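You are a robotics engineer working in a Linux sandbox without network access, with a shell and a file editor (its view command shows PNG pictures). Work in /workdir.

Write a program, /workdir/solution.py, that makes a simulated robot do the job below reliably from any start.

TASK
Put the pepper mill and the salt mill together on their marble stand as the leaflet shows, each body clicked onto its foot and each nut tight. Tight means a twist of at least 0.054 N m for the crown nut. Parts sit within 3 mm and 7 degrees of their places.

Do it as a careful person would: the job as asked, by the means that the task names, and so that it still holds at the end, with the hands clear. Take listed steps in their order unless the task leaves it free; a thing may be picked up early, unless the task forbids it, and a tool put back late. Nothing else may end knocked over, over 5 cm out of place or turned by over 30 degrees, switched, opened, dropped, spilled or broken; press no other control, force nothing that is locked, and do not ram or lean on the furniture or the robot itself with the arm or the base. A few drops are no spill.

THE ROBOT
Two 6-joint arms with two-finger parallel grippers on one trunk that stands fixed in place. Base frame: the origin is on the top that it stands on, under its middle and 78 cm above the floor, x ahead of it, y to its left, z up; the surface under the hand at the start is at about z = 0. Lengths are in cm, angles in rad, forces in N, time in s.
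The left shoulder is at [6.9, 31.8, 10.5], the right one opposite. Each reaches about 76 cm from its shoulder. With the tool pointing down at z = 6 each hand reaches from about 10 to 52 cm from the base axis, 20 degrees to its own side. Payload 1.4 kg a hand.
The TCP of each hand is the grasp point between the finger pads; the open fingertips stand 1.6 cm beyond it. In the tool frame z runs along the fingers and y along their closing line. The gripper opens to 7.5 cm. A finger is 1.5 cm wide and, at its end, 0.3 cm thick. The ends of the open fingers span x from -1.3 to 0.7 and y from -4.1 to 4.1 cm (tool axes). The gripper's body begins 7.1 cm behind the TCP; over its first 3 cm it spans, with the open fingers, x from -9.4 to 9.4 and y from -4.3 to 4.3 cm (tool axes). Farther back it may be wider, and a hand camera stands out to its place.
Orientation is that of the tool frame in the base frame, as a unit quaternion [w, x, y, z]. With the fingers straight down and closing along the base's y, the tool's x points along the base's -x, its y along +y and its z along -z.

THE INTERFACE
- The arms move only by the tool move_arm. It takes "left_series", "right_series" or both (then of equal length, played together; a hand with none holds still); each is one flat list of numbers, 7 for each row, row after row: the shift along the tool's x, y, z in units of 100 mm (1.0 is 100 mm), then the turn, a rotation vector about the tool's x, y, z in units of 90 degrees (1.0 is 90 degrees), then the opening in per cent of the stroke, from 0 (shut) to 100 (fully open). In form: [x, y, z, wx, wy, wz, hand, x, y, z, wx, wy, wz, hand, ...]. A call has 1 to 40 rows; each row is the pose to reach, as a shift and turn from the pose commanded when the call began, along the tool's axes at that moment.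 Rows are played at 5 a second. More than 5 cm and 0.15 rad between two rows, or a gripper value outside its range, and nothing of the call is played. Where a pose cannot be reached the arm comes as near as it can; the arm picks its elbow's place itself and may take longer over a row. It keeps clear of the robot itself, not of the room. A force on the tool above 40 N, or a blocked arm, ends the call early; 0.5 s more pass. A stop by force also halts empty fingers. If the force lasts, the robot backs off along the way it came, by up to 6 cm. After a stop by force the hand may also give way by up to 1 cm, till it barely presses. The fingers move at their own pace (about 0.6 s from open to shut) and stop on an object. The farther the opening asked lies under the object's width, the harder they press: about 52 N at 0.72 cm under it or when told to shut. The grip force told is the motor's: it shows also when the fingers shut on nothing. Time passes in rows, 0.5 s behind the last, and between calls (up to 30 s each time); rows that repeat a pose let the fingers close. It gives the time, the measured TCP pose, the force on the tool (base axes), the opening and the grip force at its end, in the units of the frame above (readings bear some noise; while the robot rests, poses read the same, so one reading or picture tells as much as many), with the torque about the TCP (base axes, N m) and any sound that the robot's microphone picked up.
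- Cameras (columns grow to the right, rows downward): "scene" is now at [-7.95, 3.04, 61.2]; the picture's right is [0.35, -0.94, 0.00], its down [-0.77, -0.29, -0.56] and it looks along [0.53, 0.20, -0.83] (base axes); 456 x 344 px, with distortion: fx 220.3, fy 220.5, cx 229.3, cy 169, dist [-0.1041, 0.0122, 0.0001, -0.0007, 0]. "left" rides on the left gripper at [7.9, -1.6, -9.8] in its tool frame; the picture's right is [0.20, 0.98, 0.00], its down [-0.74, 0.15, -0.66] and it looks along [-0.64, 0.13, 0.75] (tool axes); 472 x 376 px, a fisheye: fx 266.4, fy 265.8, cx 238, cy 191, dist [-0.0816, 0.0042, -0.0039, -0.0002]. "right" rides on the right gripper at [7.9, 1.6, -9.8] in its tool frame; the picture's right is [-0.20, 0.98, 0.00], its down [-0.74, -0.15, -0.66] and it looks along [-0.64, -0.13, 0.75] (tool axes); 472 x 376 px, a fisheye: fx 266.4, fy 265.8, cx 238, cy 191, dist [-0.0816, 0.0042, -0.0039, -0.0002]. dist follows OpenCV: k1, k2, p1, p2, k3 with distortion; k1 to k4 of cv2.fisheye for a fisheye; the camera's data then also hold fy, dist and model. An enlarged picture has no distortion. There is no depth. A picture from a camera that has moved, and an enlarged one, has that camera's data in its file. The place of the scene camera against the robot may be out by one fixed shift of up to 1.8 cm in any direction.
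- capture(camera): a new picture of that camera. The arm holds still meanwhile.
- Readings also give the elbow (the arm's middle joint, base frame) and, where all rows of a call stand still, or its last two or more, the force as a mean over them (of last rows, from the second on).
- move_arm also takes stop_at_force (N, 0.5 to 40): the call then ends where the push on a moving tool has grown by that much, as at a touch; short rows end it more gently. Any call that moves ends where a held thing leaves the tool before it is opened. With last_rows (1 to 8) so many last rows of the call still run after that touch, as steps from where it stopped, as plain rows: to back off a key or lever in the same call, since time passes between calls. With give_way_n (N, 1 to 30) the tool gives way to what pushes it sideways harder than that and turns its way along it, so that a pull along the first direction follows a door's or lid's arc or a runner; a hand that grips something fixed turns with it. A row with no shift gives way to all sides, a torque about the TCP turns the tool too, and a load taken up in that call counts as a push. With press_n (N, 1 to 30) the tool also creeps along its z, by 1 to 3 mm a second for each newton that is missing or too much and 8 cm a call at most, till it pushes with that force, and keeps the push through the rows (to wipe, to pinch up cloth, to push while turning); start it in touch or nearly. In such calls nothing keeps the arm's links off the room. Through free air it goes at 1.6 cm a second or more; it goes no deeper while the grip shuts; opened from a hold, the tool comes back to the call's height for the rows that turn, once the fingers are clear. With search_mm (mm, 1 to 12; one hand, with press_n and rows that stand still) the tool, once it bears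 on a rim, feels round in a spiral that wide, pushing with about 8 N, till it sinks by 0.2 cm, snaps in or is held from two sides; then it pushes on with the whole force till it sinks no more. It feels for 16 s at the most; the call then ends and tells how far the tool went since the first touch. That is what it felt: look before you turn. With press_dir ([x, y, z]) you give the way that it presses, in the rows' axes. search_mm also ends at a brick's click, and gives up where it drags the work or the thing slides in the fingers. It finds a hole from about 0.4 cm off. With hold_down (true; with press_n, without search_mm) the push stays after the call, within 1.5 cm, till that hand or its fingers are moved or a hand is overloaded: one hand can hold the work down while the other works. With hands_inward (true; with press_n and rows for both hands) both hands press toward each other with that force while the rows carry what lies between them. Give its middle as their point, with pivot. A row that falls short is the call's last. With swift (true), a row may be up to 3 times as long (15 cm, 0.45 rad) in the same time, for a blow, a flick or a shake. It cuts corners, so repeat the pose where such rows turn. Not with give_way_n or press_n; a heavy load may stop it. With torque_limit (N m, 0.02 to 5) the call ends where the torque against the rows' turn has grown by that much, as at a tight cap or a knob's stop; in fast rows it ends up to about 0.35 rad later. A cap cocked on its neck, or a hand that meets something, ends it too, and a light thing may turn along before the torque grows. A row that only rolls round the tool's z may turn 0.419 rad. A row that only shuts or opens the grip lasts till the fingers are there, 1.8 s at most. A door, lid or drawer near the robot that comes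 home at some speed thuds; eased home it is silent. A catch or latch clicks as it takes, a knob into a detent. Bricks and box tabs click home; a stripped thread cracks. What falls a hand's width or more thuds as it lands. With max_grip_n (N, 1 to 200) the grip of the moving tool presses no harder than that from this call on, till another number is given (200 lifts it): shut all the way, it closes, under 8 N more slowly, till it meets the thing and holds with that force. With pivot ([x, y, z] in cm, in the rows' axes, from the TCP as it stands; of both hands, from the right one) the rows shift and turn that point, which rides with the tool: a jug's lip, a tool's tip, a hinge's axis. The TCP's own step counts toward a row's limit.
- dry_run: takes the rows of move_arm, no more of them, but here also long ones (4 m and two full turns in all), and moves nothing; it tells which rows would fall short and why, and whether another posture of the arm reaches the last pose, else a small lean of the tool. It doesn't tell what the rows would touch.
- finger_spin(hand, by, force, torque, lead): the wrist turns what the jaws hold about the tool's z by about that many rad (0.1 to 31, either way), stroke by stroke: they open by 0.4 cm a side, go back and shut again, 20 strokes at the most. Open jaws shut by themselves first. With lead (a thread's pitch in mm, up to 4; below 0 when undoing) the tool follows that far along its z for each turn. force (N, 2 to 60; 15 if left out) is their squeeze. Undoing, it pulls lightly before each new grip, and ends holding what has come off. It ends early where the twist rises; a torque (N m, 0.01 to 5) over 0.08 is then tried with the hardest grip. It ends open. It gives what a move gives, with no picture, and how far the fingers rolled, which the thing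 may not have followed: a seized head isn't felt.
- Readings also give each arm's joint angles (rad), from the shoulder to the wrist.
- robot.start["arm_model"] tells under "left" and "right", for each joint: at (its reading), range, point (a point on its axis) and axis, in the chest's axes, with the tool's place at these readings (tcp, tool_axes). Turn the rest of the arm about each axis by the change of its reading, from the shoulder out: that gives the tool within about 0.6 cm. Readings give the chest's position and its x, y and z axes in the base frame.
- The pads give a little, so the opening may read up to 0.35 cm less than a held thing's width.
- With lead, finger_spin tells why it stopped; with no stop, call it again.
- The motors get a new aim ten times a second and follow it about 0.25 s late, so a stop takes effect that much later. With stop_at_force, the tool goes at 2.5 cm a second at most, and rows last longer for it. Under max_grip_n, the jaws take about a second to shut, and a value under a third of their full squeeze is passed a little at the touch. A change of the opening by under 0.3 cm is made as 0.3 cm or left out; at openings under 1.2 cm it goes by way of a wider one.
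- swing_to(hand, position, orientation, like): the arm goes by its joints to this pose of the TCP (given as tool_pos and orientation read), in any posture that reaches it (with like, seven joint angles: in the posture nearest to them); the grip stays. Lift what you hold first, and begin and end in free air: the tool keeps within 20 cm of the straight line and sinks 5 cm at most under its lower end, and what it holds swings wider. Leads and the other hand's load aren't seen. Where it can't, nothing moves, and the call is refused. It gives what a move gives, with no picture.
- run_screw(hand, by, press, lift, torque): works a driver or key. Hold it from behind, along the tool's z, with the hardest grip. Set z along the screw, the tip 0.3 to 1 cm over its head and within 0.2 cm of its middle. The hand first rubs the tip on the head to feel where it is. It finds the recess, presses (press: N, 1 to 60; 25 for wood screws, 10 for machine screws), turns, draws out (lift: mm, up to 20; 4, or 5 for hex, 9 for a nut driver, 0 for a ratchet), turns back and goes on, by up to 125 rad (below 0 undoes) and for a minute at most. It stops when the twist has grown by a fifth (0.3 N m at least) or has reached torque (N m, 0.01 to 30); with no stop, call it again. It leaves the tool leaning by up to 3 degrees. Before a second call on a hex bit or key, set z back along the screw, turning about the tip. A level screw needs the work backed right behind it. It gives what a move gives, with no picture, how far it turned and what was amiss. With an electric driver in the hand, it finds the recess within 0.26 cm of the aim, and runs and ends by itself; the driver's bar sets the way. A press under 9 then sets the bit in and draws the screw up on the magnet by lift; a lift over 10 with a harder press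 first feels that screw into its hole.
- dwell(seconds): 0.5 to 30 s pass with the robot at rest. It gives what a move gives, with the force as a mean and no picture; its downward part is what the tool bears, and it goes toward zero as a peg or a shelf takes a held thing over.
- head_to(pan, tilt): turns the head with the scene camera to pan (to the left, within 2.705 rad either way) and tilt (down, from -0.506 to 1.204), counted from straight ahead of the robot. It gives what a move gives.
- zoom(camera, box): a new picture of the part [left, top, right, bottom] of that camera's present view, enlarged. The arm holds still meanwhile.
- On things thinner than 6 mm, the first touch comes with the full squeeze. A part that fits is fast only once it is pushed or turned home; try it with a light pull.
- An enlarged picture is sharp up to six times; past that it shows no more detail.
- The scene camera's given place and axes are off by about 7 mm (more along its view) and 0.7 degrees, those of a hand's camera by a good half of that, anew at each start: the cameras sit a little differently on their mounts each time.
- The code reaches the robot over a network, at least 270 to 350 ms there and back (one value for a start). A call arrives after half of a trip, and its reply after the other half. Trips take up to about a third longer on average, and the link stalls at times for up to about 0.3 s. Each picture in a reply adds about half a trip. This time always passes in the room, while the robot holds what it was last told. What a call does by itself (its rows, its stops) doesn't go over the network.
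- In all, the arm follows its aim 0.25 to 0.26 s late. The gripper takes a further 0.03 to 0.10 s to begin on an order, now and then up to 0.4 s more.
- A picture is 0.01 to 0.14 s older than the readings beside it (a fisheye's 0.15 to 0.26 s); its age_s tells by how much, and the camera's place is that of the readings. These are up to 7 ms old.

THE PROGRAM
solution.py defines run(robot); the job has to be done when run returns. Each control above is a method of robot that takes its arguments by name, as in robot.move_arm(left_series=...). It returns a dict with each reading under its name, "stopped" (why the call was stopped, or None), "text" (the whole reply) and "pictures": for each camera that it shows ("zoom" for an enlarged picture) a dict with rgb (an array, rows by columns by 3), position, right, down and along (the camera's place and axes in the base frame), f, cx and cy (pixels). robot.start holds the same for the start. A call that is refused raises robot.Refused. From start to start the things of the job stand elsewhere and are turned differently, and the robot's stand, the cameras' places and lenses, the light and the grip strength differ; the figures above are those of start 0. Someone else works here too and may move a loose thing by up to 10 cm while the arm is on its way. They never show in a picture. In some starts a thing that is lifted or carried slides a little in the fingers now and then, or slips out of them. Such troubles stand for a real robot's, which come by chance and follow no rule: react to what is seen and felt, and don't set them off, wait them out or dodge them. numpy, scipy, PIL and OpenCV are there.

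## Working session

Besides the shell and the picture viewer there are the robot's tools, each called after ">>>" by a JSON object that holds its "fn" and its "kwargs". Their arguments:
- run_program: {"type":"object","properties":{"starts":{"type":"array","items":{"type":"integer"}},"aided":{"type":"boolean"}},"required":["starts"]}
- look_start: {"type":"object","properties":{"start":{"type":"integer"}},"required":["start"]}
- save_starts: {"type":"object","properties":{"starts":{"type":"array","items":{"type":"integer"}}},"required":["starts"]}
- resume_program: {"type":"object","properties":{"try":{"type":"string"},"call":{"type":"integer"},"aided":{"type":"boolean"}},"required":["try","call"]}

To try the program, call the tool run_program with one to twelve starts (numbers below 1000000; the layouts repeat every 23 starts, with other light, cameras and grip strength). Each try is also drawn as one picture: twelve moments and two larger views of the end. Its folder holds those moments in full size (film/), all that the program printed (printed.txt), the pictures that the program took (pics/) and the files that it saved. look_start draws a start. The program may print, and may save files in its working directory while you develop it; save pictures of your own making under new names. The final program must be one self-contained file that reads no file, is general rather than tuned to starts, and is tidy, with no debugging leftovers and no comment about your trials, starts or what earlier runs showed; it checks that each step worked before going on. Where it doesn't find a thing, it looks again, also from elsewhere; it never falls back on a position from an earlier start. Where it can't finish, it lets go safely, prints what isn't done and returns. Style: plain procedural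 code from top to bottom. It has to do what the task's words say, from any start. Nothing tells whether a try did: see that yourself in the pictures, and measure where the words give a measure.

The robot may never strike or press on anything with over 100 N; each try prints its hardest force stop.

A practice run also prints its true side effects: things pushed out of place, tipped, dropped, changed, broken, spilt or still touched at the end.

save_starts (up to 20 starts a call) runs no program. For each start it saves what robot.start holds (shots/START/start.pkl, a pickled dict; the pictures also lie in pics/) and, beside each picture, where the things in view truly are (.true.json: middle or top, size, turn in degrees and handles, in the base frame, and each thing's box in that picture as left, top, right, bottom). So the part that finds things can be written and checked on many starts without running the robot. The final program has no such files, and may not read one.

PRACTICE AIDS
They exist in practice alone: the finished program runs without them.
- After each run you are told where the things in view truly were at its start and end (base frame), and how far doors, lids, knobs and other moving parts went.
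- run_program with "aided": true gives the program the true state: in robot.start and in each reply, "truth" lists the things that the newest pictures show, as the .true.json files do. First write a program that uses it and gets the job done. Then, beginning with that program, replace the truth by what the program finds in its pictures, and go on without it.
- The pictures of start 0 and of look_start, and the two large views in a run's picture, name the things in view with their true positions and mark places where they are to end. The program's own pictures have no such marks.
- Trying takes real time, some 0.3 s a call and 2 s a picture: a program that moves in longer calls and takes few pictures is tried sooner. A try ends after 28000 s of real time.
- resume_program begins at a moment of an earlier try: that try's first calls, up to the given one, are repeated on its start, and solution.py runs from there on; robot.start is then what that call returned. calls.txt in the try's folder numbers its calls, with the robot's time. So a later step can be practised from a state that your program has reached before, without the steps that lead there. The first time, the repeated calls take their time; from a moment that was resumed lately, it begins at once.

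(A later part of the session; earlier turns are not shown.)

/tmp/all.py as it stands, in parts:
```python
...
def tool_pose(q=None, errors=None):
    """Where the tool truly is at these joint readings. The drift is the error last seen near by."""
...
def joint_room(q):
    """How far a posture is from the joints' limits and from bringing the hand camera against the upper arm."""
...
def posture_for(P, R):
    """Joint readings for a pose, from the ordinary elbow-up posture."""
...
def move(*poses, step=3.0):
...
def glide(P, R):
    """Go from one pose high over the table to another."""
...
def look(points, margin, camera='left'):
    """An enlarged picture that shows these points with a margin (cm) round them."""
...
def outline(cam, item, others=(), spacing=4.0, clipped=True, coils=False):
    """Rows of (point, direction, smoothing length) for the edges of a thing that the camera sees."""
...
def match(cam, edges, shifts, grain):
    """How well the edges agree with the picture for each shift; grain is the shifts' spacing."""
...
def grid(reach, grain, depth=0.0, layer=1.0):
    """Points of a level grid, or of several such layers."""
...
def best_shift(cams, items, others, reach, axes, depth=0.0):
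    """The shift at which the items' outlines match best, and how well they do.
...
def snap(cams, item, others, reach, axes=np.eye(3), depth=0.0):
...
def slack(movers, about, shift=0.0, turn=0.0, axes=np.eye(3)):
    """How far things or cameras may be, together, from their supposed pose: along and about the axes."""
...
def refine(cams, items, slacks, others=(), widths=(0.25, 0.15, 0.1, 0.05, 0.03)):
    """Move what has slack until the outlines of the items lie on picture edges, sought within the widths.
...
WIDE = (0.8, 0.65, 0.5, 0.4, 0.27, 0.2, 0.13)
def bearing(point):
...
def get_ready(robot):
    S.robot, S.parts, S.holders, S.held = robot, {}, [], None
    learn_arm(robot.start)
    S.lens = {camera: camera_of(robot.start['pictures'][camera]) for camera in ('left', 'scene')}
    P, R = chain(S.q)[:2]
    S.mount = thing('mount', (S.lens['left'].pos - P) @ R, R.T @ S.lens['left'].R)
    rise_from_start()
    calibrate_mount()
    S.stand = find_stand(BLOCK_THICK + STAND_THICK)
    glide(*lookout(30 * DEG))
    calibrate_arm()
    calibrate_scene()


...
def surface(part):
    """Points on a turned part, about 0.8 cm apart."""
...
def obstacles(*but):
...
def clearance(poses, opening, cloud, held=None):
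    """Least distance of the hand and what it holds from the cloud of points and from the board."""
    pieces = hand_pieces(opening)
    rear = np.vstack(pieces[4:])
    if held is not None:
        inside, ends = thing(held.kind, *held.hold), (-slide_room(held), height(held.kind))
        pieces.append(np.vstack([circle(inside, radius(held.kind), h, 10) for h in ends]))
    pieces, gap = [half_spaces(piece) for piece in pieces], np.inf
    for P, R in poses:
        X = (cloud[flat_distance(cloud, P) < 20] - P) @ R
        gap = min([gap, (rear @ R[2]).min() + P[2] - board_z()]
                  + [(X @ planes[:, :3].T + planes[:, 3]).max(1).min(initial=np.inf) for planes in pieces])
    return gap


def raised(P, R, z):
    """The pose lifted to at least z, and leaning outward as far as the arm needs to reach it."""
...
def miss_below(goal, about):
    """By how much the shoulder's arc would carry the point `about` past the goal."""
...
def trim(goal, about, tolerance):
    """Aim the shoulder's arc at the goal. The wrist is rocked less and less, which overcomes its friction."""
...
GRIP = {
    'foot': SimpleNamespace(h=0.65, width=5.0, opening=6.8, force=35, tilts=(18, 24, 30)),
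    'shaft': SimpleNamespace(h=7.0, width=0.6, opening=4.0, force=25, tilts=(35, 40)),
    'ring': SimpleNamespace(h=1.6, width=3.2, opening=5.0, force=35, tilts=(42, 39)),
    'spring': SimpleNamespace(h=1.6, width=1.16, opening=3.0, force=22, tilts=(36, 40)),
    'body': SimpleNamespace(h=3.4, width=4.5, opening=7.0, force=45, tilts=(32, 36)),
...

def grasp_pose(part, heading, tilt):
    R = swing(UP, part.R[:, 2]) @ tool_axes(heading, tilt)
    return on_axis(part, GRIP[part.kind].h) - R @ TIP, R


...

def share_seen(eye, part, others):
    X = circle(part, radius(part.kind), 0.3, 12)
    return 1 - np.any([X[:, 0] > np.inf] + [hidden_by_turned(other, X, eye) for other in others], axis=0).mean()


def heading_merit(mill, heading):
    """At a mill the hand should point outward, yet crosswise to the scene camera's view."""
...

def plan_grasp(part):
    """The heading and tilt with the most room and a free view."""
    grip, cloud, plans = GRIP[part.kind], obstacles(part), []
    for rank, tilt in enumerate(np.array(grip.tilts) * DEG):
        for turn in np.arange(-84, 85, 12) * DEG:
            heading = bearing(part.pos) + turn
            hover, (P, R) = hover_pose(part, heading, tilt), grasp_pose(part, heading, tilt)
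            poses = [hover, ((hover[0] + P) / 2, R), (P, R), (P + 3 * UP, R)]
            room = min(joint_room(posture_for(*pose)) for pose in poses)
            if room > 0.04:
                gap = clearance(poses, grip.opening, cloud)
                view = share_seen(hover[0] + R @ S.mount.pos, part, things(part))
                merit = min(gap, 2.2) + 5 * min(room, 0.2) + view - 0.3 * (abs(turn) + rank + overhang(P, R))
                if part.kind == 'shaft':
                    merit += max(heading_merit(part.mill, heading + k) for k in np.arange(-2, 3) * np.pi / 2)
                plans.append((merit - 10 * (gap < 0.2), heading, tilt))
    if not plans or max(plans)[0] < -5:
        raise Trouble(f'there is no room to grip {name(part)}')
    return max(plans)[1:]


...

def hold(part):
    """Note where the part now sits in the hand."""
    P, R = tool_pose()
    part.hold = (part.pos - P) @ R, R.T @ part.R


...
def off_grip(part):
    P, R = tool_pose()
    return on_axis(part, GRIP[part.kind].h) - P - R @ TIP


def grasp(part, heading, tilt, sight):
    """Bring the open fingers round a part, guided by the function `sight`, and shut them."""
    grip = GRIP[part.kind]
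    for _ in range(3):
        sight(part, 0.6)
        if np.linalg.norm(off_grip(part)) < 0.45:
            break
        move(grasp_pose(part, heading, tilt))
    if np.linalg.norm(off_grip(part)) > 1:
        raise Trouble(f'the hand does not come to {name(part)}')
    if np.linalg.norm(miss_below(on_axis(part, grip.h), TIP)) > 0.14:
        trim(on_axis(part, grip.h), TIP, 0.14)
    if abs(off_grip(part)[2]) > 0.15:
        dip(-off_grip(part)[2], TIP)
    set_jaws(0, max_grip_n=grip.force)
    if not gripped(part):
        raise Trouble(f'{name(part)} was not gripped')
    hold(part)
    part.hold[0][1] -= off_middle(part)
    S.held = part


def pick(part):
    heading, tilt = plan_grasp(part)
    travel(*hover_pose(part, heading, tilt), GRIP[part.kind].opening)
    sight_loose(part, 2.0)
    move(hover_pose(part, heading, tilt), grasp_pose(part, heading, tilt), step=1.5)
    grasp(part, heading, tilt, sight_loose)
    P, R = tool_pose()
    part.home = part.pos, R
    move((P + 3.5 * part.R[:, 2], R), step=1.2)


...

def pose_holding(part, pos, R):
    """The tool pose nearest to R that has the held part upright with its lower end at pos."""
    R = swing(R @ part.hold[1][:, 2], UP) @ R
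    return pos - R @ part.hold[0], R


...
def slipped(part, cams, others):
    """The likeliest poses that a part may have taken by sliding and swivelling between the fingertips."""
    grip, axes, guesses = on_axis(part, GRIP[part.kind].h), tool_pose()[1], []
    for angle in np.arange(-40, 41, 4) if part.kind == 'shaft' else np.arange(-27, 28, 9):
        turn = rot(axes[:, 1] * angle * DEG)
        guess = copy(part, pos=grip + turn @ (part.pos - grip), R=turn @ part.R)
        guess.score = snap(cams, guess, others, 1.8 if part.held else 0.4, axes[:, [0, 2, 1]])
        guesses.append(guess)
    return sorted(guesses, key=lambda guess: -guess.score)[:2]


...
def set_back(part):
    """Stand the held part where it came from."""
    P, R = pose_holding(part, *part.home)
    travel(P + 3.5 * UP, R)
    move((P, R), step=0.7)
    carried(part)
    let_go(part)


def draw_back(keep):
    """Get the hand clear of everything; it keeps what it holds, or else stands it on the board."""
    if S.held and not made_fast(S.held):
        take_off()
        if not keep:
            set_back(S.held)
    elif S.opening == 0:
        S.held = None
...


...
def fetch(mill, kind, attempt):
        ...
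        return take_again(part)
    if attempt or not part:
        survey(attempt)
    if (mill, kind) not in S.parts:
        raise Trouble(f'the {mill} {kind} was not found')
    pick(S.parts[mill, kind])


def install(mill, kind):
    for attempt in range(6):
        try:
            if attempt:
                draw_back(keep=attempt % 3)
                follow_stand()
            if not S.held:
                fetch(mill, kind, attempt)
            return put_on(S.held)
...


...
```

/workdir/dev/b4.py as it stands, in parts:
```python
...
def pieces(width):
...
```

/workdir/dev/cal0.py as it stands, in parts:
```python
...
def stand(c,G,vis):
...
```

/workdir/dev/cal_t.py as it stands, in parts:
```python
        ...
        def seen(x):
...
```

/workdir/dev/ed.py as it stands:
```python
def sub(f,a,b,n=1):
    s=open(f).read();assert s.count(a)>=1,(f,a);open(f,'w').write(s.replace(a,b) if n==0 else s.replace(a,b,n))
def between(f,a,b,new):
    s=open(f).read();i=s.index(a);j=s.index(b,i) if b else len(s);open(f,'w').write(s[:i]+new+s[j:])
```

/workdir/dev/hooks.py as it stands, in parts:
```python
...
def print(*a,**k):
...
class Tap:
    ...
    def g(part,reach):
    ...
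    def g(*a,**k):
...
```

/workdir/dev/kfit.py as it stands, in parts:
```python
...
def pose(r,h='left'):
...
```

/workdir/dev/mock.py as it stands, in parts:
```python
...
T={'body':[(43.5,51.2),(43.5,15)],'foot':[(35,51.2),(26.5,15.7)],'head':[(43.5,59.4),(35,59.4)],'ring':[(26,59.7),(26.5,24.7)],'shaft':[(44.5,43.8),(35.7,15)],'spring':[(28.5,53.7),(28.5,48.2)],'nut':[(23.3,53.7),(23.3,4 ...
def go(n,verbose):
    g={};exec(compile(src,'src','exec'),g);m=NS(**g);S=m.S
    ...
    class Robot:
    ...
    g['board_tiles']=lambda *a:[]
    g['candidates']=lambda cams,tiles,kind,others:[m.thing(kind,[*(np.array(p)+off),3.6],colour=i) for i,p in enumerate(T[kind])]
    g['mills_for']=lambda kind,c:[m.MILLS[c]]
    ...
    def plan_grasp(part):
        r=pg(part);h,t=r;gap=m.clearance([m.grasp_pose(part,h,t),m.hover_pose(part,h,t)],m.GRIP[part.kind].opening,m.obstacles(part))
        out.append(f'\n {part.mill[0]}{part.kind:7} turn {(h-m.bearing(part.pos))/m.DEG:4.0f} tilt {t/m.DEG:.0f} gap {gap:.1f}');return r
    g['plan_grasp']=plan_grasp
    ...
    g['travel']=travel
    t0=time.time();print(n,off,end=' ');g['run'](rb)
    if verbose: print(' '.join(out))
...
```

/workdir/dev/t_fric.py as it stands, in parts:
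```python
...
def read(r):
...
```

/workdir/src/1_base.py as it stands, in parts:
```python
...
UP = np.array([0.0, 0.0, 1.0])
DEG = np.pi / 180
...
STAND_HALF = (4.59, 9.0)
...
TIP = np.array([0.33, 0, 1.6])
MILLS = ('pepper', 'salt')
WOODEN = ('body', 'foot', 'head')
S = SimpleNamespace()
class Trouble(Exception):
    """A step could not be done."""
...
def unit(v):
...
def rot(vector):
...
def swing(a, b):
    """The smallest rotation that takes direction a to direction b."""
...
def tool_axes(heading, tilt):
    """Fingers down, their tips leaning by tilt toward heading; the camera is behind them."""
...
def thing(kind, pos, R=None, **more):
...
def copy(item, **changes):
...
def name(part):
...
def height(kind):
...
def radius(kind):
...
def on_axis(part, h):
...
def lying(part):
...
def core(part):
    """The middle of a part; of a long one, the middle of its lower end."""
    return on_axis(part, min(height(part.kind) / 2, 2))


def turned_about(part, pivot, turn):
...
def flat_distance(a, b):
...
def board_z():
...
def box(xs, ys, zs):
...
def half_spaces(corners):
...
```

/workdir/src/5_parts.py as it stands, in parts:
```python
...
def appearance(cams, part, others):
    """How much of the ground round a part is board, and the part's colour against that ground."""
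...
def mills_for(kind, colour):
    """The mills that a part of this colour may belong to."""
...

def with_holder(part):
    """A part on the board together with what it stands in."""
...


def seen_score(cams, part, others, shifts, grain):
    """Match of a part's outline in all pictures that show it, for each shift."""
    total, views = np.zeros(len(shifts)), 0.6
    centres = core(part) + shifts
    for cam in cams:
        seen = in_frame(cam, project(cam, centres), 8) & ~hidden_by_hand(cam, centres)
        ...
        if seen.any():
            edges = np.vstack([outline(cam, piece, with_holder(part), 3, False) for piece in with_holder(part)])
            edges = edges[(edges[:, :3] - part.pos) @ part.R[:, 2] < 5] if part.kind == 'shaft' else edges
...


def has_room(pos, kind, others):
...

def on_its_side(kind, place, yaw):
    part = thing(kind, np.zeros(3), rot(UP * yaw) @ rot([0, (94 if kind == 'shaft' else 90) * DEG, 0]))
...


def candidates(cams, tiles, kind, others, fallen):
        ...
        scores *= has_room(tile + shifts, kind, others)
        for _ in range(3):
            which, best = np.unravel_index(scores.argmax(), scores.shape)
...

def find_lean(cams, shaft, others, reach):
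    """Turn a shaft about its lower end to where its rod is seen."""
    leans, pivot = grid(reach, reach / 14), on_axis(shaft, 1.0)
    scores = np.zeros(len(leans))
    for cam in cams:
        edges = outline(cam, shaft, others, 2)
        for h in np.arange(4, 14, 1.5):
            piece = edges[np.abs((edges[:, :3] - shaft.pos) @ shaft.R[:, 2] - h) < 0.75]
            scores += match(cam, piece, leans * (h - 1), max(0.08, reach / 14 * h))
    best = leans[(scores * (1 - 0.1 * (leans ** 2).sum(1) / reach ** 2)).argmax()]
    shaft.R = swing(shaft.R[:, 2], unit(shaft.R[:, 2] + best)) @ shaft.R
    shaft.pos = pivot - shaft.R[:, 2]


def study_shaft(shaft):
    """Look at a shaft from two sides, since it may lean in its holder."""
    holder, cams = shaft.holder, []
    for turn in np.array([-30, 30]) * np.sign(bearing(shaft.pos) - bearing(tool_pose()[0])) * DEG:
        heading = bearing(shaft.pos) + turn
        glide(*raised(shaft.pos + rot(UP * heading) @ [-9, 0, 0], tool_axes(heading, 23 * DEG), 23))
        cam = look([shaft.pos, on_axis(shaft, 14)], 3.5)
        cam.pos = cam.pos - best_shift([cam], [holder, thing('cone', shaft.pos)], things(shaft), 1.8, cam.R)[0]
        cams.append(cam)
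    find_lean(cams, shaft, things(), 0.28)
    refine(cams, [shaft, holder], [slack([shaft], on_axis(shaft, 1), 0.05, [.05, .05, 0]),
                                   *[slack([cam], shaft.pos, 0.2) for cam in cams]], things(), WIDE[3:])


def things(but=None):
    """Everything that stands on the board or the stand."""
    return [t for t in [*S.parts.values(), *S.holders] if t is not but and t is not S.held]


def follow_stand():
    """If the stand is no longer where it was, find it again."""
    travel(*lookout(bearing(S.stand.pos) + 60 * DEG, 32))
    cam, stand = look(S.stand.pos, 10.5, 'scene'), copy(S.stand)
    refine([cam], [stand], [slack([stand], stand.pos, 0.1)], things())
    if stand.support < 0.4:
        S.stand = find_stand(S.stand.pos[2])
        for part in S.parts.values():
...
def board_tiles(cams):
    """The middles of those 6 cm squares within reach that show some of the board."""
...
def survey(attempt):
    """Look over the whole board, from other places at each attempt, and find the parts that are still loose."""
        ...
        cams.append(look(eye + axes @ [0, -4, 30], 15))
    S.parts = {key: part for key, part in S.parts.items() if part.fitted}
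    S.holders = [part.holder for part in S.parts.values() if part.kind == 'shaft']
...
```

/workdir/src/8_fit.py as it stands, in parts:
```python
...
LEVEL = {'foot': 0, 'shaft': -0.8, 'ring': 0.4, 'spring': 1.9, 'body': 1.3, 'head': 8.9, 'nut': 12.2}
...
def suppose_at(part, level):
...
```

```bash
cd /workdir && python3 - <<'E'
exec(open('dev/ed.py').read())
f='src/1_base.py'
sub(f,'''    """The middle of a part; of a long one, the middle of its lower end."""
    return on_axis(part, min(height(part.kind) / 2, 2))
''','''    """The middle of a part; of a shaft, the middle of its cone."""
    return on_axis(part, 2 if part.kind == 'shaft' else height(part.kind) / 2)
''')
f='src/4_survey.py'
sub(f,"S.robot, S.parts, S.holders, S.held = robot, {}, [], None","S.robot, S.parts, S.holders, S.held, S.area = robot, {}, {}, None, None")
f='src/5_parts.py'
between(f,'def with_holder(','def seen_score(','''def in_holder(part):
    return part.kind == 'shaft' and not lying(part)


def holder_under(shaft):
    return thing('holder', np.r_[on_axis(shaft, 1.2)[:2], board_z()])


''')
sub(f,'''    centres = core(part) + shifts
''','''    centres, pieces = core(part) + shifts, [part, holder_under(part)] if in_holder(part) else [part]
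''')
sub(f,"np.vstack([outline(cam, piece, with_holder(part), 3, False) for piece in with_holder(part)])","np.vstack([outline(cam, piece, pieces, 3, False) for piece in pieces])")
between(f,'def on_its_side(','def find_lean(','''def beyond_area(X):
    """How far points lie outside the area on which the parts were laid out."""
    return (X[..., :2] @ S.area[:, :2].T + S.area[:, 2]).max(-1)


def in_the_open(X):
    return (beyond_area(X) < 2) & (np.abs((X - S.stand.pos) @ S.stand.R)[..., :2] > np.add(STAND_HALF, 2)).any(-1)


def on_its_side(kind, place, yaw):
    """A part lying on the board with its top end toward yaw; its own y axis is level."""
    part = thing(kind, np.zeros(3), rot(UP * yaw) @ rot([0, (94 if kind == 'shaft' else 90) * DEG, 0]))
    return copy(part, pos=place + radius(kind) * UP - core(part))


def candidates(cams, tiles, kind, others, fallen=False):
    """Things on the board that look like this kind of part, upright or else fallen; the likeliest first."""
    grain = 0.2 if radius(kind) < 1.2 else 0.3
    shifts, found = grid(3, grain), []
    for tile in tiles:
        guesses, free = [thing(kind, tile)], has_room(tile + shifts, kind, others)
        if fallen:
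            guesses = [on_its_side(kind, tile, yaw) for yaw in np.arange(0, 360, 15) * DEG]
            free &= in_the_open(tile + shifts)
        if not free.any():
            continue
        scores = free * np.array([seen_score(cams, guess, [], shifts, grain) for guess in guesses])
        for _ in range(3):
            which, best = np.unravel_index(scores.argmax(), scores.shape)
            found.append(copy(guesses[which], pos=guesses[which].pos + shifts[best], score=scores.max()))
            scores[:, flat_distance(shifts, shifts[best]) < 1.5] = 0
    parts = []
    for part in sorted(found, key=lambda p: -p.score):
        if part.score < 0.12 or len(parts) > 9:
            break
        if fallen and any(flat_distance(core(part), core(other)) < 1.5 for other in parts):
            continue
        ground, part.colour = appearance(cams, part, others)
        if ground > 0.45 and mills_for(kind, part.colour):
            shifts = grid(0.6, 0.1)
            scores = seen_score(cams, part, others, shifts, 0.15)
            part.pos, part.score = part.pos + shifts[scores.argmax()], scores.max() * min(1, ground / 0.7)
            parts.append(copy(part, fitted=False, clicked=False, fitting=None))
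    return sorted(parts, key=lambda p: -p.score)


''')
between(f,'def find_lean(','def follow_stand(','''def find_lean(cams, shaft, others, reach):
    """Turn a shaft about its lower end to where its rod is seen."""
    leans, pivot = grid(reach, reach / 14) @ shaft.R.T, on_axis(shaft, 1.0)
    scores = np.zeros(len(leans))
    for cam in cams:
        edges = outline(cam, shaft, others, 2)
        for h in np.arange(4, 14, 1.5):
            piece = edges[np.abs((edges[:, :3] - shaft.pos) @ shaft.R[:, 2] - h) < 0.75]
            scores += match(cam, piece, leans * (h - 1), max(0.08, reach / 14 * h))
    best = leans[(scores * (1 - 0.1 * (leans ** 2).sum(1) / reach ** 2)).argmax()]
    shaft.R = swing(shaft.R[:, 2], unit(shaft.R[:, 2] + best)) @ shaft.R
    shaft.pos = pivot - shaft.R[:, 2]


def study(part):
    """Look closely at a part from two sides, to tell how it leans or which way it lies."""
    cams, others, middle = [], things(part), core(part)
    for turn in np.array([-30, 30]) * np.sign(bearing(middle) - bearing(tool_pose()[0])) * DEG:
        heading = bearing(middle) + turn
        glide(*raised(middle + rot(UP * heading) @ [-9, 0, 0], tool_axes(heading, 23 * DEG), 23))
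        cams.append(look([part.pos, on_axis(part, height(part.kind))], 3.5))
    if lying(part) and part.kind != 'shaft':
        best = max((turned_about(part, middle, UP * turn) for turn in np.arange(0, 360, 10) * DEG),
                   key=lambda guess: sum(best_shift([cam], [guess], others, 1.8, cam.R)[1] for cam in cams))
        part.pos, part.R = best.pos, best.R
    holder = [S.holders[part.mill]] if in_holder(part) else []
    mark = thing('cone', part.pos, part.R) if part.kind == 'shaft' else part
    for cam in cams:
        cam.pos = cam.pos - best_shift([cam], holder + [mark], others, 1.8, cam.R)[0]
    if part.kind == 'shaft':
        find_lean(cams, part, others, 0.28)
    refine(cams, [part] + holder, [slack([part], on_axis(part, 1), 0.05, [.05, .05, 0], part.R),
                                   *[slack([cam], part.pos, 0.2) for cam in cams]], others, WIDE[3:])


def things(but=None):
    """Everything that stands on the board or the stand."""
    return [t for t in [*S.parts.values(), *S.holders.values()] if t is not but and t is not S.held]


''')
between(f,"    S.parts = {key: part for key",None,'''    S.parts, holders = {key: part for key, part in S.parts.items() if part.fitted}, S.holders
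    S.holders = {mill: holders[mill] for mill in holders if (mill, 'shaft') in S.parts}
    tiles = board_tiles(cams)
    for kind in ('body', 'foot', 'head', 'ring', 'shaft', 'spring', 'nut'):
        if all((mill, kind) in S.parts for mill in MILLS):
            continue
        for part in candidates(cams, tiles, kind, things()):
            mills = [mill for mill in mills_for(kind, part.colour) if (mill, kind) not in S.parts]
            if mills and has_room(part.pos, kind, things()):
                S.parts[mills[0], kind] = copy(part, mill=mills[0])
                if kind == 'shaft':
                    S.holders[mills[0]] = holder_under(part)
    S.holders = {**holders, **S.holders}
    if S.area is None:
        S.area = half_spaces(np.array([t.pos[:2] for t in things()] + [S.stand.pos[:2] + k for k in np.eye(2)]))
    for shaft in [part for part in S.parts.values() if part.kind == 'shaft' and not part.fitted]:
        study(shaft)
    return cams, tiles


def find_fallen(mill, kind, cams, tiles):
    """Unless a part is clearly seen upright, seek it lying on its side."""
    best, support = S.parts.pop((mill, kind), None), 0.6
    if best:
        upright = copy(best)
        study(upright)
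        support = max(support, upright.support)
    fallen = candidates(cams, tiles, kind, things(), fallen=True) if support < 0.8 else []
    for part in [copy(part, mill=mill) for part in fallen if mill in mills_for(kind, part.colour)][:4]:
        if support < 0.8:
            study(part)
            if part.support > support:
                best, support = part, part.support
    if best:
        S.parts[mill, kind] = best
''')
f='src/6_moves.py'
sub(f,'''    rear = np.vstack(pieces[4:])
    if held''','''    if held''')
sub(f,'''    pieces, gap = [half_spaces''','''    rear, pieces, gap = np.vstack(pieces[4:]), [half_spaces''')
f='src/7_pick.py'
between(f,'def grasp_pose(','def share_seen(','''# The tilts against a part's axis with which a fallen part can be taken straight to its mill.
LOW_TILTS = (56, 61)


def grip_point(part):
    """Where the fingertips go: to a part's axis, or a little under it if the part lies on its side."""
    return on_axis(part, GRIP[part.kind].h) - lying(part) * min(0.7 * radius(part.kind), 0.8) * UP


def grasp_pose(part, heading, tilt):
    """The heading and the tilt count in the part's own frame."""
    R = part.R @ tool_axes(heading, tilt)
    return grip_point(part) - R @ TIP, R


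def hover_pose(part, heading, tilt):
    """Just above the part, or just before a standing shaft."""
    P, R = grasp_pose(part, heading, tilt)
    if in_holder(part):
        return P + rot(UP * heading) @ [-3.5, 0, 2.5], R
    return P + UP * (radius(part.kind) + 2 if lying(part) else height(part.kind) - GRIP[part.kind].h + 1.3), R


def overhang(P, R):
    """How far the hand stands out over the surroundings, beyond the area of the parts."""
    return max(0, beyond_area(P + box((-9.5, 1.3), (-5.5, 5.5), [-7]) @ R.T).max() - 5)


''')
between(f,'def plan_grasp(','def hold(','''def ways_to_grip(part):
    """Headings and tilts, each with its drawback."""
    if lying(part):
        return ([(0, tilt * DEG, 1.5 * (tilt not in LOW_TILTS)) for tilt in (*LOW_TILTS, 75, 90, 105, 120)]
                + [(np.pi, -tilt * DEG, 1.5) for tilt in (60, 75, 90, 105)])
    return [(bearing(part.pos) + turn, tilt * DEG, 0.3 * (abs(turn) + rank))
            for rank, tilt in enumerate(GRIP[part.kind].tilts) for turn in np.arange(-84, 85, 12) * DEG]


def plan_grasp(part):
    """The heading and tilt with the most room and a free view."""
    cloud, plans = obstacles(part), []
    for heading, tilt, drawback in ways_to_grip(part):
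        hover, (P, R) = hover_pose(part, heading, tilt), grasp_pose(part, heading, tilt)
        poses = [hover, ((hover[0] + P) / 2, R), (P, R), (P + 3 * UP, R)]
        room = min(joint_room(posture_for(*pose)) for pose in poses)
        if room > 0.04:
            gap = clearance(poses, GRIP[part.kind].opening, cloud)
            view = share_seen(hover[0] + R @ S.mount.pos, part, things(part))
            merit = min(gap, 2.2) + 5 * min(room, 0.2) + view - 0.3 * overhang(P, R) - drawback
            if in_holder(part):
                merit += max(heading_merit(part.mill, heading + k) for k in np.arange(-2, 3) * np.pi / 2)
            plans.append((merit - 10 * (gap < 0.2), heading, tilt))
    if not plans or max(plans)[0] < -5:
        raise Trouble(f'there is no room to grip {name(part)}')
    return max(plans)[1:]


def sight_loose(part, reach):
    """Measure a loose part afresh with the hand camera."""
    cam = look([part.pos, on_axis(part, height(part.kind))], radius(part.kind) + 0.5 + reach)
    if part.kind == 'shaft':
        both = [part, S.holders[part.mill]] if in_holder(part) else [part]
        marks = both if in_holder(part) else [thing('cone', part.pos, part.R)]
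        shift = best_shift([cam], marks, things(part), reach, np.eye(3), 0.2)[0]
        for item in both:
            item.pos = item.pos + shift
        find_lean([cam], part, things(), 0.1 if lying(part) else 0.04)
        refine([cam], both, [slack([part], on_axis(part, 1), 0.05, [.02, .02, 0], part.R),
                             slack(both, part.pos, [.2, .2, .1])], things())
    else:
        snap([cam], part, things(), reach, depth=reach * (0.6 if part.kind in WOODEN else 0.25))
        refine([cam], [part], [slack([part], core(part), 0.3, [0.08 * lying(part), 0, 0], part.R)], things())
    if part.support < (0.65 if part.kind == 'shaft' else 0.58):
        raise Trouble(f'{name(part)} is not where it was')


''')
sub(f,"    return on_axis(part, GRIP[part.kind].h) - P - R @ TIP","    return grip_point(part) - P - R @ TIP")
sub(f,'''    grip = GRIP[part.kind]
    for _ in range(3):''','''    for _ in range(3):''')
sub(f,'''miss_below(on_axis(part, grip.h), TIP)) > 0.14:
        trim(on_axis(part, grip.h), TIP, 0.14)''','''miss_below(grip_point(part), TIP)) > 0.14:
        trim(grip_point(part), TIP, 0.14)''')
sub(f,"max_grip_n=grip.force)","max_grip_n=GRIP[part.kind].force)")
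sub(f,'''    part.home = part.pos, R
    move((P + 3.5 * part.R[:, 2], R), step=1.2)
''','''    part.home = part.pos, R, part.R[:, 2] if lying(part) else UP
    move((P + 3.5 * (UP if lying(part) else part.R[:, 2]), R), step=1.2)
    return 0 < tilt <= max(LOW_TILTS) * DEG
''')
sub(f,'''def pick(part):
''','''def pick(part):
    """Take a part from the board. Tells whether the hold is fit for putting it on its mill."""
''')
f='src/8_fit.py'
sub(f,'''def pose_holding(part, pos, R):
    """The tool pose nearest to R that has the held part upright with its lower end at pos."""
    R = swing(R @ part.hold[1][:, 2], UP) @ R''','''def pose_holding(part, pos, R, axis=UP):
    """The tool pose nearest to R that has the held part along the axis with its lower end at pos."""
    R = swing(R @ part.hold[1][:, 2], axis) @ R''')
sub(f,'''        turn = rot(axes[:, 1] * angle * DEG)
        guess = copy(part, pos=grip + turn @ (part.pos - grip), R=turn @ part.R)
''','''        guess = turned_about(part, grip, axes[:, 1] * angle * DEG)
''')
sub(f,'''    """Stand the held part where it came from."""''','''    """Put the held part down at its home on the board."""''')
sub(f,'''def draw_back(keep):''','''def lay_ready(part):
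    """Lay a fallen part down on free ground, turned such that it can be taken with a low tilt."""
    cloud, plans = obstacles(), []
    for place in np.r_[S.stand.pos[:2], board_z()] + grid(24, 3):
        for yaw in np.arange(0, 360, 20) * DEG if beyond_area(place) < -1 else ():
            laid = on_its_side(part.kind, np.zeros(3), yaw)
            laid.pos += place - grip_point(laid) * [1, 1, 0]
            home = laid.pos, laid.R @ part.hold[1].T, laid.R[:, 2]
            poses = [pose_holding(part, *home)] + [pose(laid, 0, LOW_TILTS[0] * DEG) for pose in (grasp_pose, hover_pose)]
            room = min(joint_room(posture_for(*pose)) for pose in poses)
            if room > 0.1:
                around = min(np.linalg.norm(cloud - point, axis=1).min() for point in surface(laid)[::7])
                gap = clearance(poses, GRIP[part.kind].opening, cloud)
                plans.append((3 * min(gap, 1) + 0.3 * min(around, 5) + 5 * min(room, 0.2) - overhang(*poses[1]), home))
    merit, home = max(plans, key=lambda plan: plan[0], default=(0, None))
    if merit < 3.5:
        raise Trouble(f'there is no free ground for {name(part)}')
    part.home = home
    set_back(part)


def draw_back(keep):''')
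between(f,"    if attempt or not part:\n","def install(",'''    if attempt or not part:
        cams, tiles = survey(attempt)
        if attempt > 1:
            find_fallen(mill, kind, cams, tiles)
    if (mill, kind) not in S.parts:
        raise Trouble(f'the {mill} {kind} was not found')
    part = S.parts[mill, kind]
    if not pick(part):
        lay_ready(part)
        if not pick(part):
            set_back(part)
            raise Trouble(f'{name(part)} cannot be taken the right way')


''')
E
grep -n "holder" src/*.py | grep -v "def \|^src/1" | head -40; cat src/*.py > /tmp/all.py; python3 dev/lint.py /tmp/all.py
```

```text
src/4_survey.py:170:    S.robot, S.parts, S.holders, S.held, S.area = robot, {}, {}, None, None
src/5_parts.py:51:    return radius('holder' if kind == 'shaft' else kind)
src/5_parts.py:59:    return thing('holder', np.r_[on_axis(shaft, 1.2)[:2], board_z()])
src/5_parts.py:65:    centres, pieces = core(part) + shifts, [part, holder_under(part)] if in_holder(part) else [part]
src/5_parts.py:157:    holder = [S.holders[part.mill]] if in_holder(part) else []
src/5_parts.py:160:        cam.pos = cam.pos - best_shift([cam], holder + [mark], others, 1.8, cam.R)[0]
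src/5_parts.py:163:    refine(cams, [part] + holder, [slack([part], on_axis(part, 1), 0.05, [.05, .05, 0], part.R),
src/5_parts.py:169:    return [t for t in [*S.parts.values(), *S.holders.values()] if t is not but and t is not S.held]
src/5_parts.py:205:    S.parts, holders = {key: part for key, part in S.parts.items() if part.fitted}, S.holders
src/5_parts.py:206:    S.holders = {mill: holders[mill] for mill in holders if (mill, 'shaft') in S.parts}
src/5_parts.py:216:                    S.holders[mills[0]] = holder_under(part)
src/5_parts.py:217:    S.holders = {**holders, **S.holders}
src/7_pick.py:33:    if in_holder(part):
src/7_pick.py:74:            if in_holder(part):
src/7_pick.py:86:        both = [part, S.holders[part.mill]] if in_holder(part) else [part]
src/7_pick.py:87:        marks = both if in_holder(part) else [thing('cone', part.pos, part.R)]
undefined say screw_down
unused ['run']
long 1773 122
```

```bash
cd /workdir && python3 - <<'E'
exec(open('dev/ed.py').read())
f='src/8_fit.py'
between(f,'def lay_ready(','def draw_back(','''def lay_ready(part):
    """Lay a fallen part down on free ground, turned such that it can be taken with a low tilt."""
    cloud, tilt, plans = obstacles(), LOW_TILTS[0] * DEG, []
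    for place in np.r_[S.stand.pos[:2], board_z()] + grid(24, 3):
        for yaw in np.arange(0, 360, 20) * DEG if in_the_open(place) and beyond_area(place) < -1 else ():
            laid = on_its_side(part.kind, place, yaw)
            laid.pos += (place - grip_point(laid)) * [1, 1, 0]
            home = laid.pos, laid.R @ part.hold[1].T, laid.R[:, 2]
            poses = [grasp_pose(laid, 0, tilt), hover_pose(laid, 0, tilt), pose_holding(part, *home)]
            if all(joint_room(posture_for(*pose)) > 0.15 for pose in poses):
                around = min(np.linalg.norm(cloud - point, axis=1).min() for point in surface(laid)[::5])
                if around > 1.5 and clearance(poses, GRIP[part.kind].opening, cloud) > 0.8:
                    plans.append((min(around, 5) - overhang(*poses[0]) - 0.05 * flat_distance(place, part.pos), home))
    if not plans:
        raise Trouble(f'there is no free ground for {name(part)}')
    part.home = max(plans, key=lambda plan: plan[0])[1]
    set_back(part)


''')
f='dev/mock.py'
sub(f,"g['candidates']=lambda cams,tiles,kind,others:[m.thing(kind,[*(np.array(p)+off),3.6],colour=i) for","g['candidates']=lambda cams,tiles,kind,others:[m.thing(kind,[*(np.array(p)+off),3.6],colour=i,fitted=False,clicked=False,fitting=None) for")
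sub(f,"def go(n,verbose):","def go(n,verbose,fall=None):")
sub(f,"    t0=time.time();print(n,off,end=' ');g['run'](rb)","""    if fall:
        mill,kind,yaw,dx,dy=fall;ins=g['install'];lr=g['lay_ready']
        def lay_ready(part):
            t=time.time();lr(part);out.append(f'LAID {(part.home[0]-S.stand.pos).round(1)[:2]} yaw {np.arctan2(*part.home[2][1::-1])/m.DEG:.0f} {time.time()-t:.0f}s')
        g['lay_ready']=lay_ready
        def install(a,b):
            if not S.parts: m.survey(0)
            p=S.parts[a,b]
            if (a,b)!=(mill,kind): m.suppose_at(p,m.LEVEL[b]);p.fitted=True;return
            l=m.on_its_side(b,p.pos+[dx,dy,0],yaw*m.DEG);p.pos,p.R=l.pos,l.R
            try: g['fetch'](a,b,0);g['put_on'](p)
            except m.Trouble as t: out.append(f'TROUBLE {t}')
            raise KeyboardInterrupt
        g['install']=install
        try: g['run'](rb)
        except KeyboardInterrupt: print(n,fall,' '.join(out).replace('\\n',''));return
    t0=time.time();print(n,off,end=' ');g['run'](rb)""")
sub(f,"{(h-m.bearing(part.pos))/m.DEG:4.0f}","{(h-m.bearing(part.pos)*(not m.lying(part)))/m.DEG:4.0f}")
open('dev/mock2.py','w').write('''from mock import *
rng=np.random.default_rng(int(sys.argv[1]))
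for i in range(int(sys.argv[2])):
    kind=['shaft','ring','spring','body','nut'][i%5];mill=rng.choice(['pepper','salt']).item()
    d={'shaft':(-5,-5+10*(mill=='salt')-2*(mill=='salt')+8*(mill!='salt')),'ring':(0,0),'spring':(3,-2),'body':(-3,0),'nut':(2,-2)}[kind]
    if kind=='shaft': d=(-8,2) if mill=='salt' else (-12,0)
    go(rng.choice([0,2,6,8,11,15,21]).item(),True,(mill,kind,int(rng.integers(360)),*d))
''')
E
cd dev; export OMP_NUM_THREADS=1; (python3 mock2.py 1 15 > /tmp/a.txt 2>&1 & python3 mock2.py 2 15 > /tmp/b.txt 2>&1; wait); cat /tmp/a.txt /tmp/b.txt
```

```text
8 ('pepper', 'shaft', 271, -12, 0) z23 TROUBLE there is no room to grip the pepper shaft
0 ('salt', 'ring', 51, 0, 0) z23  sring    turn    0 tilt 90 gap 3.1 z23 z10 LAID [-11.7  -7.6] yaw 100 12s  sring    turn    0 tilt 61 gap 3.0 z12 | fit  -28 room 0.47 gap 0.8 z26
21 ('salt', 'spring', 89, 3, -2) z22  sspring  turn  180 tilt -90 gap 2.8 z23 z10 LAID [-8.7 16.6] yaw -100 13s  sspring  turn    0 tilt 61 gap 1.6 z10 | fit  -37 room 0.38 gap 2.3 z26
21 ('pepper', 'body', 152, -3, 0) z22  pbody    turn  180 tilt -60 gap 2.2 z23 z11 LAID [-3.4 15.8] yaw 140 13s  pbody    turn    0 tilt 61 gap 2.0 z15 | fit  -30 room 0.29 gap 3.5 z27
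15 ('pepper', 'nut', 92, 2, -2) z22  pnut     turn    0 tilt 61 gap 1.5 z23 | fit  -20 room 0.33 gap 4.8 z25 ft 57 ft -57
11 ('pepper', 'shaft', 197, -12, 0) z22  pshaft   turn  180 tilt -105 gap 1.8 z23 TROUBLE there is no free ground for the pepper shaft
0 ('pepper', 'ring', 311, 0, 0) z23  pring    turn    0 tilt 105 gap 2.3 z23 z12 LAID [-8.7  1.4] yaw 100 12s  pring    turn    0 tilt 61 gap 1.5 z13 | fit  -22 room 0.53 gap 0.8 z25
15 ('salt', 'spring', 193, 3, -2) z22  sspring  turn  180 tilt -75 gap 2.9 z23 z10 LAID [-8.7 16.6] yaw -100 13s  sspring  turn    0 tilt 61 gap 1.6 z10 | fit  -39 room 0.33 gap 2.3 z25
6 ('salt', 'body', 162, -3, 0) z23  sbody    turn  180 tilt -60 gap 2.1 z23 z11 LAID [-11.4 -12.3] yaw 100 14s  sbody    turn    0 tilt 61 gap 3.4 z15 | fit   -6 room 0.54 gap 2.3 z28
0 ('salt', 'nut', 109, 2, -2) z23  snut     turn    0 tilt 61 gap 2.4 z23 | fit  -28 room 0.52 gap 3.1 z24 ft 57 ft -57
8 ('pepper', 'shaft', 351, -12, 0) z23  pshaft   turn    0 tilt 120 gap 1.2 z23 TROUBLE there is no free ground for the pepper shaft
6 ('pepper', 'ring', 145, 0, 0) z23  pring    turn  180 tilt -90 gap 2.2 z23 z13 LAID [-12.3   1.4] yaw 80 12s  pring    turn    0 tilt 61 gap 1.6 z12 | fit  -30 room 0.52 gap 0.8 z27
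2 ('salt', 'spring', 180, 3, -2) z22  sspring  turn  180 tilt -60 gap 4.1 z23 z10 LAID [-12.3   1.6] yaw -80 13s  sspring  turn    0 tilt 61 gap 1.4 z14 | fit  -19 room 0.26 gap 2.3 z26
0 ('pepper', 'body', 270, -3, 0) z23  pbody    turn  180 tilt -75 gap 2.9 z23 z11 LAID [-3.4 15.8] yaw 140 13s  pbody    turn    0 tilt 61 gap 2.1 z15 | fit  -22 room 0.53 gap 3.5 z27
2 ('pepper', 'nut', 179, 2, -2) z22  pnut     turn  180 tilt -105 gap 1.6 z23 z11 LAID [-12.2  24.3] yaw -60 13s  pnut     turn    0 tilt 61 gap 2.4 z10 | fit  -11 room 0.44 gap 5.1 z24 ft 57 ft -57
2 ('salt', 'shaft', 39, -8, 2) z22  sshaft   turn    0 tilt 120 gap 2.2 z23 TROUBLE there is no free ground for the salt shaft
6 ('pepper', 'ring', 293, 0, 0) z23  pring    turn    0 tilt 61 gap 0.4 z23 | fit  -30 room 0.52 gap 0.8 z24
0 ('pepper', 'spring', 120, 3, -2) z23  pspring  turn    0 tilt 61 gap 1.5 z23 | fit  -22 room 0.52 gap 2.3 z25
15 ('salt', 'body', 262, -3, 0) z22 TROUBLE there is no room to grip the salt body
2 ('salt', 'nut', 316, 2, -2) z22  snut     turn    0 tilt 105 gap 6.8 z23 z10 LAID [-15.3  21.3] yaw -40 13s  snut     turn    0 tilt 61 gap 2.2 z12 | fit  -19 room 0.33 gap 3.7 z24 ft 57 ft -57
8 ('pepper', 'shaft', 98, -12, 0) z23 TROUBLE there is no room to grip the pepper shaft
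11 ('pepper', 'ring', 110, 0, 0) z22  pring    turn    0 tilt 120 gap 2.2 z23 z16 LAID [-8.7  1.4] yaw 100 11s  pring    turn    0 tilt 61 gap 1.5 z14 | fit  -20 room 0.35 gap 0.8 z26
2 ('salt', 'spring', 54, 3, -2) z22  sspring  turn    0 tilt 120 gap 3.6 z23 z10 LAID [-11.7   1.4] yaw 100 12s  sspring  turn    0 tilt 61 gap 2.3 z11 | fit  -19 room 0.26 gap 2.3 z25
8 ('salt', 'body', 244, -3, 0) z23  sbody    turn    0 tilt 120 gap 1.1 z23 z22 LAID [-12.6   2.7] yaw 80 12s  sbody    turn    0 tilt 61 gap 2.5 z15 | fit  -14 room 0.60 gap 1.8 z27
21 ('salt', 'nut', 152, 2, -2) z22  snut     turn  180 tilt -90 gap 2.9 z23 z10 LAID [-11.9  14.6] yaw 100 13s  snut     turn    0 tilt 61 gap 2.4 z10 | fit  -37 room 0.43 gap 2.3 z26 ft 57 ft -57
11 ('pepper', 'shaft', 336, -12, 0) z22 TROUBLE there is no room to grip the pepper shaft
21 ('salt', 'ring', 245, 0, 0) z22  sring    turn  180 tilt -90 gap 2.8 z23 z10 LAID [-11.7  -4.6] yaw 100 11s  sring    turn    0 tilt 61 gap 2.9 z12 | fit  -37 room 0.39 gap 0.8 z26
6 ('pepper', 'spring', 14, 3, -2) z23  pspring  turn    0 tilt 105 gap 2.0 z23 z11 LAID [-12.3  -1.6] yaw 80 11s  pspring  turn    0 tilt 61 gap 1.4 z10 | fit  -30 room 0.51 gap 2.3 z26
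6 ('pepper', 'body', 124, -3, 0) z23  pbody    turn  180 tilt -60 gap 2.7 z23 z11 LAID [-3.4 15.8] yaw 140 14s  pbody    turn    0 tilt 61 gap 2.0 z15 | fit  -30 room 0.52 gap 3.6 z27
8 ('salt', 'nut', 249, 2, -2) z23  snut     turn    0 tilt 61 gap 2.4 z23 | fit  -44 room 0.62 gap 2.1 z24 ft 57 ft -57
```

```bash
cd /workdir && python3 - <<'E'
exec(open('dev/ed.py').read())
f='src/7_pick.py'
sub(f,'''# The tilts against a part's axis with which a fallen part can be taken straight to its mill.
LOW_TILTS = (56, 61)
''','''# With this tilt against its axis a fallen part can be taken straight to its mill.
LOW_TILT = 58 * DEG
''')
sub(f,'''}


# With this''','''}
# With this''')
sub(f,'''    return on_axis(part, GRIP[part.kind].h) - lying(part) * min(0.7 * radius(part.kind), 0.8) * UP
''','''    grip = GRIP[part.kind]
    return on_axis(part, grip.h) - lying(part) * np.clip(grip.width / 3, 0.45, 0.8) * UP
''')
sub(f,'''        return ([(0, tilt * DEG, 1.5 * (tilt not in LOW_TILTS)) for tilt in (*LOW_TILTS, 75, 90, 105, 120)]
                + [(np.pi, -tilt * DEG, 1.5) for tilt in (60, 75, 90, 105)])''','''        return ([(0, LOW_TILT, 0)] + [(0, tilt, 2) for tilt in np.arange(75, 126, 10) * DEG]
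                + [(np.pi, tilt, 2) for tilt in np.arange(-105, -54, 10) * DEG])''')
sub(f,"0 < tilt <= max(LOW_TILTS) * DEG","0 < tilt <= LOW_TILT")
f='src/8_fit.py'
sub(f,"    cloud, tilt, plans = obstacles(), LOW_TILTS[0] * DEG, []","    cloud, plans = obstacles(), []")
sub(f,"grasp_pose(laid, 0, tilt), hover_pose(laid, 0, tilt)","grasp_pose(laid, 0, LOW_TILT), hover_pose(laid, 0, LOW_TILT)")
sub(f,"if around > 1.5 and clearance(poses, GRIP[part.kind].opening, cloud) > 0.8:","if around > 1.2 and clearance(poses, GRIP[part.kind].opening, cloud) > 0.8:")
f='dev/mock2.py'
sub(f,"['shaft','ring','spring','body','nut'][i%5]","['shaft','ring','shaft','spring','shaft','body','shaft','nut'][i%8]")
sub(f,"d=(-8,2) if mill=='salt' else (-12,0)","d=(-6,4) if mill=='salt' else (-12,-1)")
E
cd dev; export OMP_NUM_THREADS=1; (python3 mock2.py 1 16 > /tmp/a.txt 2>&1 & python3 mock2.py 2 16 > /tmp/b.txt 2>&1; wait); cat /tmp/a.txt /tmp/b.txt | cut -c1-250
```

```text
8 ('pepper', 'shaft', 271, -12, -1) z23 TROUBLE there is no room to grip the pepper shaft
0 ('salt', 'ring', 51, 0, 0) z23  sring    turn    0 tilt 95 gap 3.2 z23 z10 LAID [-11.7  -7.6] yaw 100 13s  sring    turn    0 tilt 58 gap 2.3 z12 | fit  -28 room 0.48 gap 1.5 z26
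21 ('salt', 'shaft', 89, -6, 4) z22 TROUBLE there is no room to grip the salt shaft
21 ('pepper', 'spring', 152, 3, -2) z22  pspring  turn  180 tilt -55 gap 1.6 z23 z13 LAID [-5.2 16.4] yaw -120 13s  pspring  turn    0 tilt 58 gap 1.4 z11 | fit  -30 room 0.28 gap 2.8 z25
15 ('pepper', 'shaft', 92, -12, -1) z22  pshaft   turn    0 tilt 125 gap 0.7 z23 TROUBLE there is no free ground for the pepper shaft
11 ('pepper', 'body', 197, -3, 0) z22  pbody    turn  180 tilt -55 gap 2.1 z24 z11 LAID [-3.4 15.8] yaw 140 16s  pbody    turn    0 tilt 58 gap 1.7 z15 | fit  -20 room 0.34 gap 3.8 z27
0 ('pepper', 'shaft', 311, -12, -1) z23  pshaft   turn  180 tilt -105 gap 0.6 z23 z11 LAID [-8.5 -3. ] yaw 120 14s  pshaft   turn  180 tilt -65 gap 3.1 z11 z10 TROUBLE the pepper shaft cannot be taken the right way
15 ('salt', 'nut', 193, 2, -2) z22  snut     turn  180 tilt -105 gap 4.4 z23 z17 LAID [-11.9  14.6] yaw 100 15s  snut     turn    0 tilt 58 gap 1.8 z14 | fit  -39 room 0.40 gap 2.4 z26 ft 57 ft -57
6 ('salt', 'shaft', 162, -6, 4) z23  sshaft   turn  180 tilt -95 gap 0.2 z23 z11 LAID [-7.8 -6.9] yaw 100 14s  sshaft   turn    0 tilt 58 gap 0.9 z18 | fit    1 room 0.56 gap 2.4 z23
0 ('salt', 'ring', 109, 0, 0) z23  sring    turn    0 tilt 58 gap 2.3 z23 | fit  -28 room 0.48 gap 1.5 z26
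8 ('pepper', 'shaft', 351, -12, -1) z23  pshaft   turn    0 tilt 125 gap 0.3 z23 TROUBLE there is no free ground for the pepper shaft
6 ('pepper', 'spring', 145, 3, -2) z23  pspring  turn  180 tilt -55 gap 1.8 z23 z11 LAID [-12.3  -1.6] yaw 80 13s  pspring  turn    0 tilt 58 gap 1.1 z8 | fit  -30 room 0.51 gap 2.8 z26
2 ('salt', 'shaft', 180, -6, 4) z22  sshaft   turn  180 tilt -105 gap 1.3 z23 z13 LAID [-8.5 -3. ] yaw 120 14s  sshaft   turn  180 tilt -65 gap 3.1 z11 z10 TROUBLE the salt shaft cannot be taken the right way
0 ('pepper', 'body', 270, -3, 0) z23  pbody    turn  180 tilt -75 gap 2.9 z23 z11 LAID [-3.4 15.8] yaw 140 16s  pbody    turn    0 tilt 58 gap 1.7 z15 | fit  -22 room 0.53 gap 3.7 z27
2 ('pepper', 'shaft', 179, -12, -1) z22  pshaft   turn  180 tilt -65 gap 2.2 z23 z11 LAID [-8.5 -3. ] yaw 120 14s  pshaft   turn  180 tilt -65 gap 3.1 z9 z10 TROUBLE the pepper shaft cannot be taken the right way
0 ('pepper', 'nut', 353, 2, -2) z23  pnut     turn    0 tilt 75 gap 1.0 z23 z10 LAID [-12.2  24.3] yaw -60 13s  pnut     turn    0 tilt 58 gap 1.8 z10 | fit  -21 room 0.58 gap 4.8 z24 ft 57 ft -57
2 ('salt', 'shaft', 39, -6, 4) z22  sshaft   turn    0 tilt 125 gap 0.4 z23 z10 LAID [-7.8 -6.9] yaw 100 11s  sshaft   turn    0 tilt 58 gap 1.0 z13 | fit   -0 room 0.23 gap 2.3 z21
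6 ('pepper', 'ring', 293, 0, 0) z23  pring    turn    0 tilt 85 gap 1.8 z23 z12 LAID [-12.3   1.4] yaw 80 12s  pring    turn    0 tilt 58 gap 1.3 z11 | fit  -30 room 0.52 gap 1.6 z26
0 ('pepper', 'shaft', 120, -12, -1) z23  pshaft   turn  180 tilt -105 gap 0.8 z23 z11 LAID [-8.5 -3. ] yaw 120 13s  pshaft   turn  180 tilt -65 gap 3.1 z11 z10 TROUBLE the pepper shaft cannot be taken the right way
15 ('salt', 'spring', 262, 3, -2) z22  sspring  turn    0 tilt 58 gap 0.4 z23 | fit  -39 room 0.32 gap 2.3 z27
2 ('salt', 'shaft', 316, -6, 4) z22  sshaft   turn    0 tilt 125 gap 0.3 z23 z15 LAID [-7.8 -6.9] yaw 100 12s  sshaft   turn    0 tilt 58 gap 1.0 z13 | fit   -0 room 0.23 gap 2.4 z21
8 ('pepper', 'body', 98, -3, 0) z23  pbody    turn  180 tilt -95 gap 2.6 z23 z11 LAID [-3.4 15.8] yaw 140 15s  pbody    turn    0 tilt 58 gap 1.7 z15 | fit  -29 room 0.48 gap 3.7 z27
11 ('pepper', 'shaft', 110, -12, -1) z22  pshaft   turn  180 tilt -105 gap 0.5 z23 z11 LAID [-8.5 -3. ] yaw 120 14s  pshaft   turn  180 tilt -65 gap 3.1 z11 z10 TROUBLE the pepper shaft cannot be taken the right way
2 ('salt', 'nut', 54, 2, -2) z22  snut     turn    0 tilt 105 gap 7.3 z23 z10 LAID [-15.3  21.3] yaw -40 13s  snut     turn    0 tilt 58 gap 1.8 z12 | fit  -19 room 0.34 gap 4.0 z26 ft 57 ft -57
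8 ('salt', 'shaft', 244, -6, 4) z23  sshaft   turn  180 tilt -95 gap 3.2 z23 z12 LAID [-7.8 -6.9] yaw 100 13s  sshaft   turn    0 tilt 58 gap 0.9 z18 | fit   -1 room 0.65 gap 2.4 z22
21 ('salt', 'ring', 152, 0, 0) z22  sring    turn  180 tilt -75 gap 2.6 z23 z10 LAID [-11.7  -4.6] yaw 100 14s  sring    turn    0 tilt 58 gap 2.3 z12 | fit  -37 room 0.39 gap 1.6 z26
11 ('pepper', 'shaft', 336, -12, -1) z22 TROUBLE there is no room to grip the pepper shaft
21 ('salt', 'spring', 245, 3, -2) z22  sspring  turn    0 tilt 58 gap 1.6 z23 | fit  -37 room 0.37 gap 2.4 z25
6 ('pepper', 'shaft', 14, -12, -1) z23  pshaft   turn    0 tilt 115 gap 1.5 z23 z14 LAID [-6.7 -7.5] yaw -140 13s  pshaft   turn  180 tilt -65 gap 2.0 z14 z10 TROUBLE the pepper shaft cannot be taken the right way
6 ('pepper', 'body', 124, -3, 0) z23  pbody    turn    0 tilt 58 gap 0.2 z23 | fit  -30 room 0.52 gap 3.8 z26
8 ('salt', 'shaft', 249, -6, 4) z23  sshaft   turn  180 tilt -105 gap 2.0 z23 z17 LAID [-5.5 18. ] yaw -120 14s  sshaft   turn    0 tilt 58 gap 0.9 z10 | fit    0 room 0.67 gap 2.4 z21
21 ('salt', 'nut', 279, 2, -2) z22  snut     turn    0 tilt 58 gap 1.8 z24 | fit  -37 room 0.44 gap 2.3 z24 ft 57 ft -57
```

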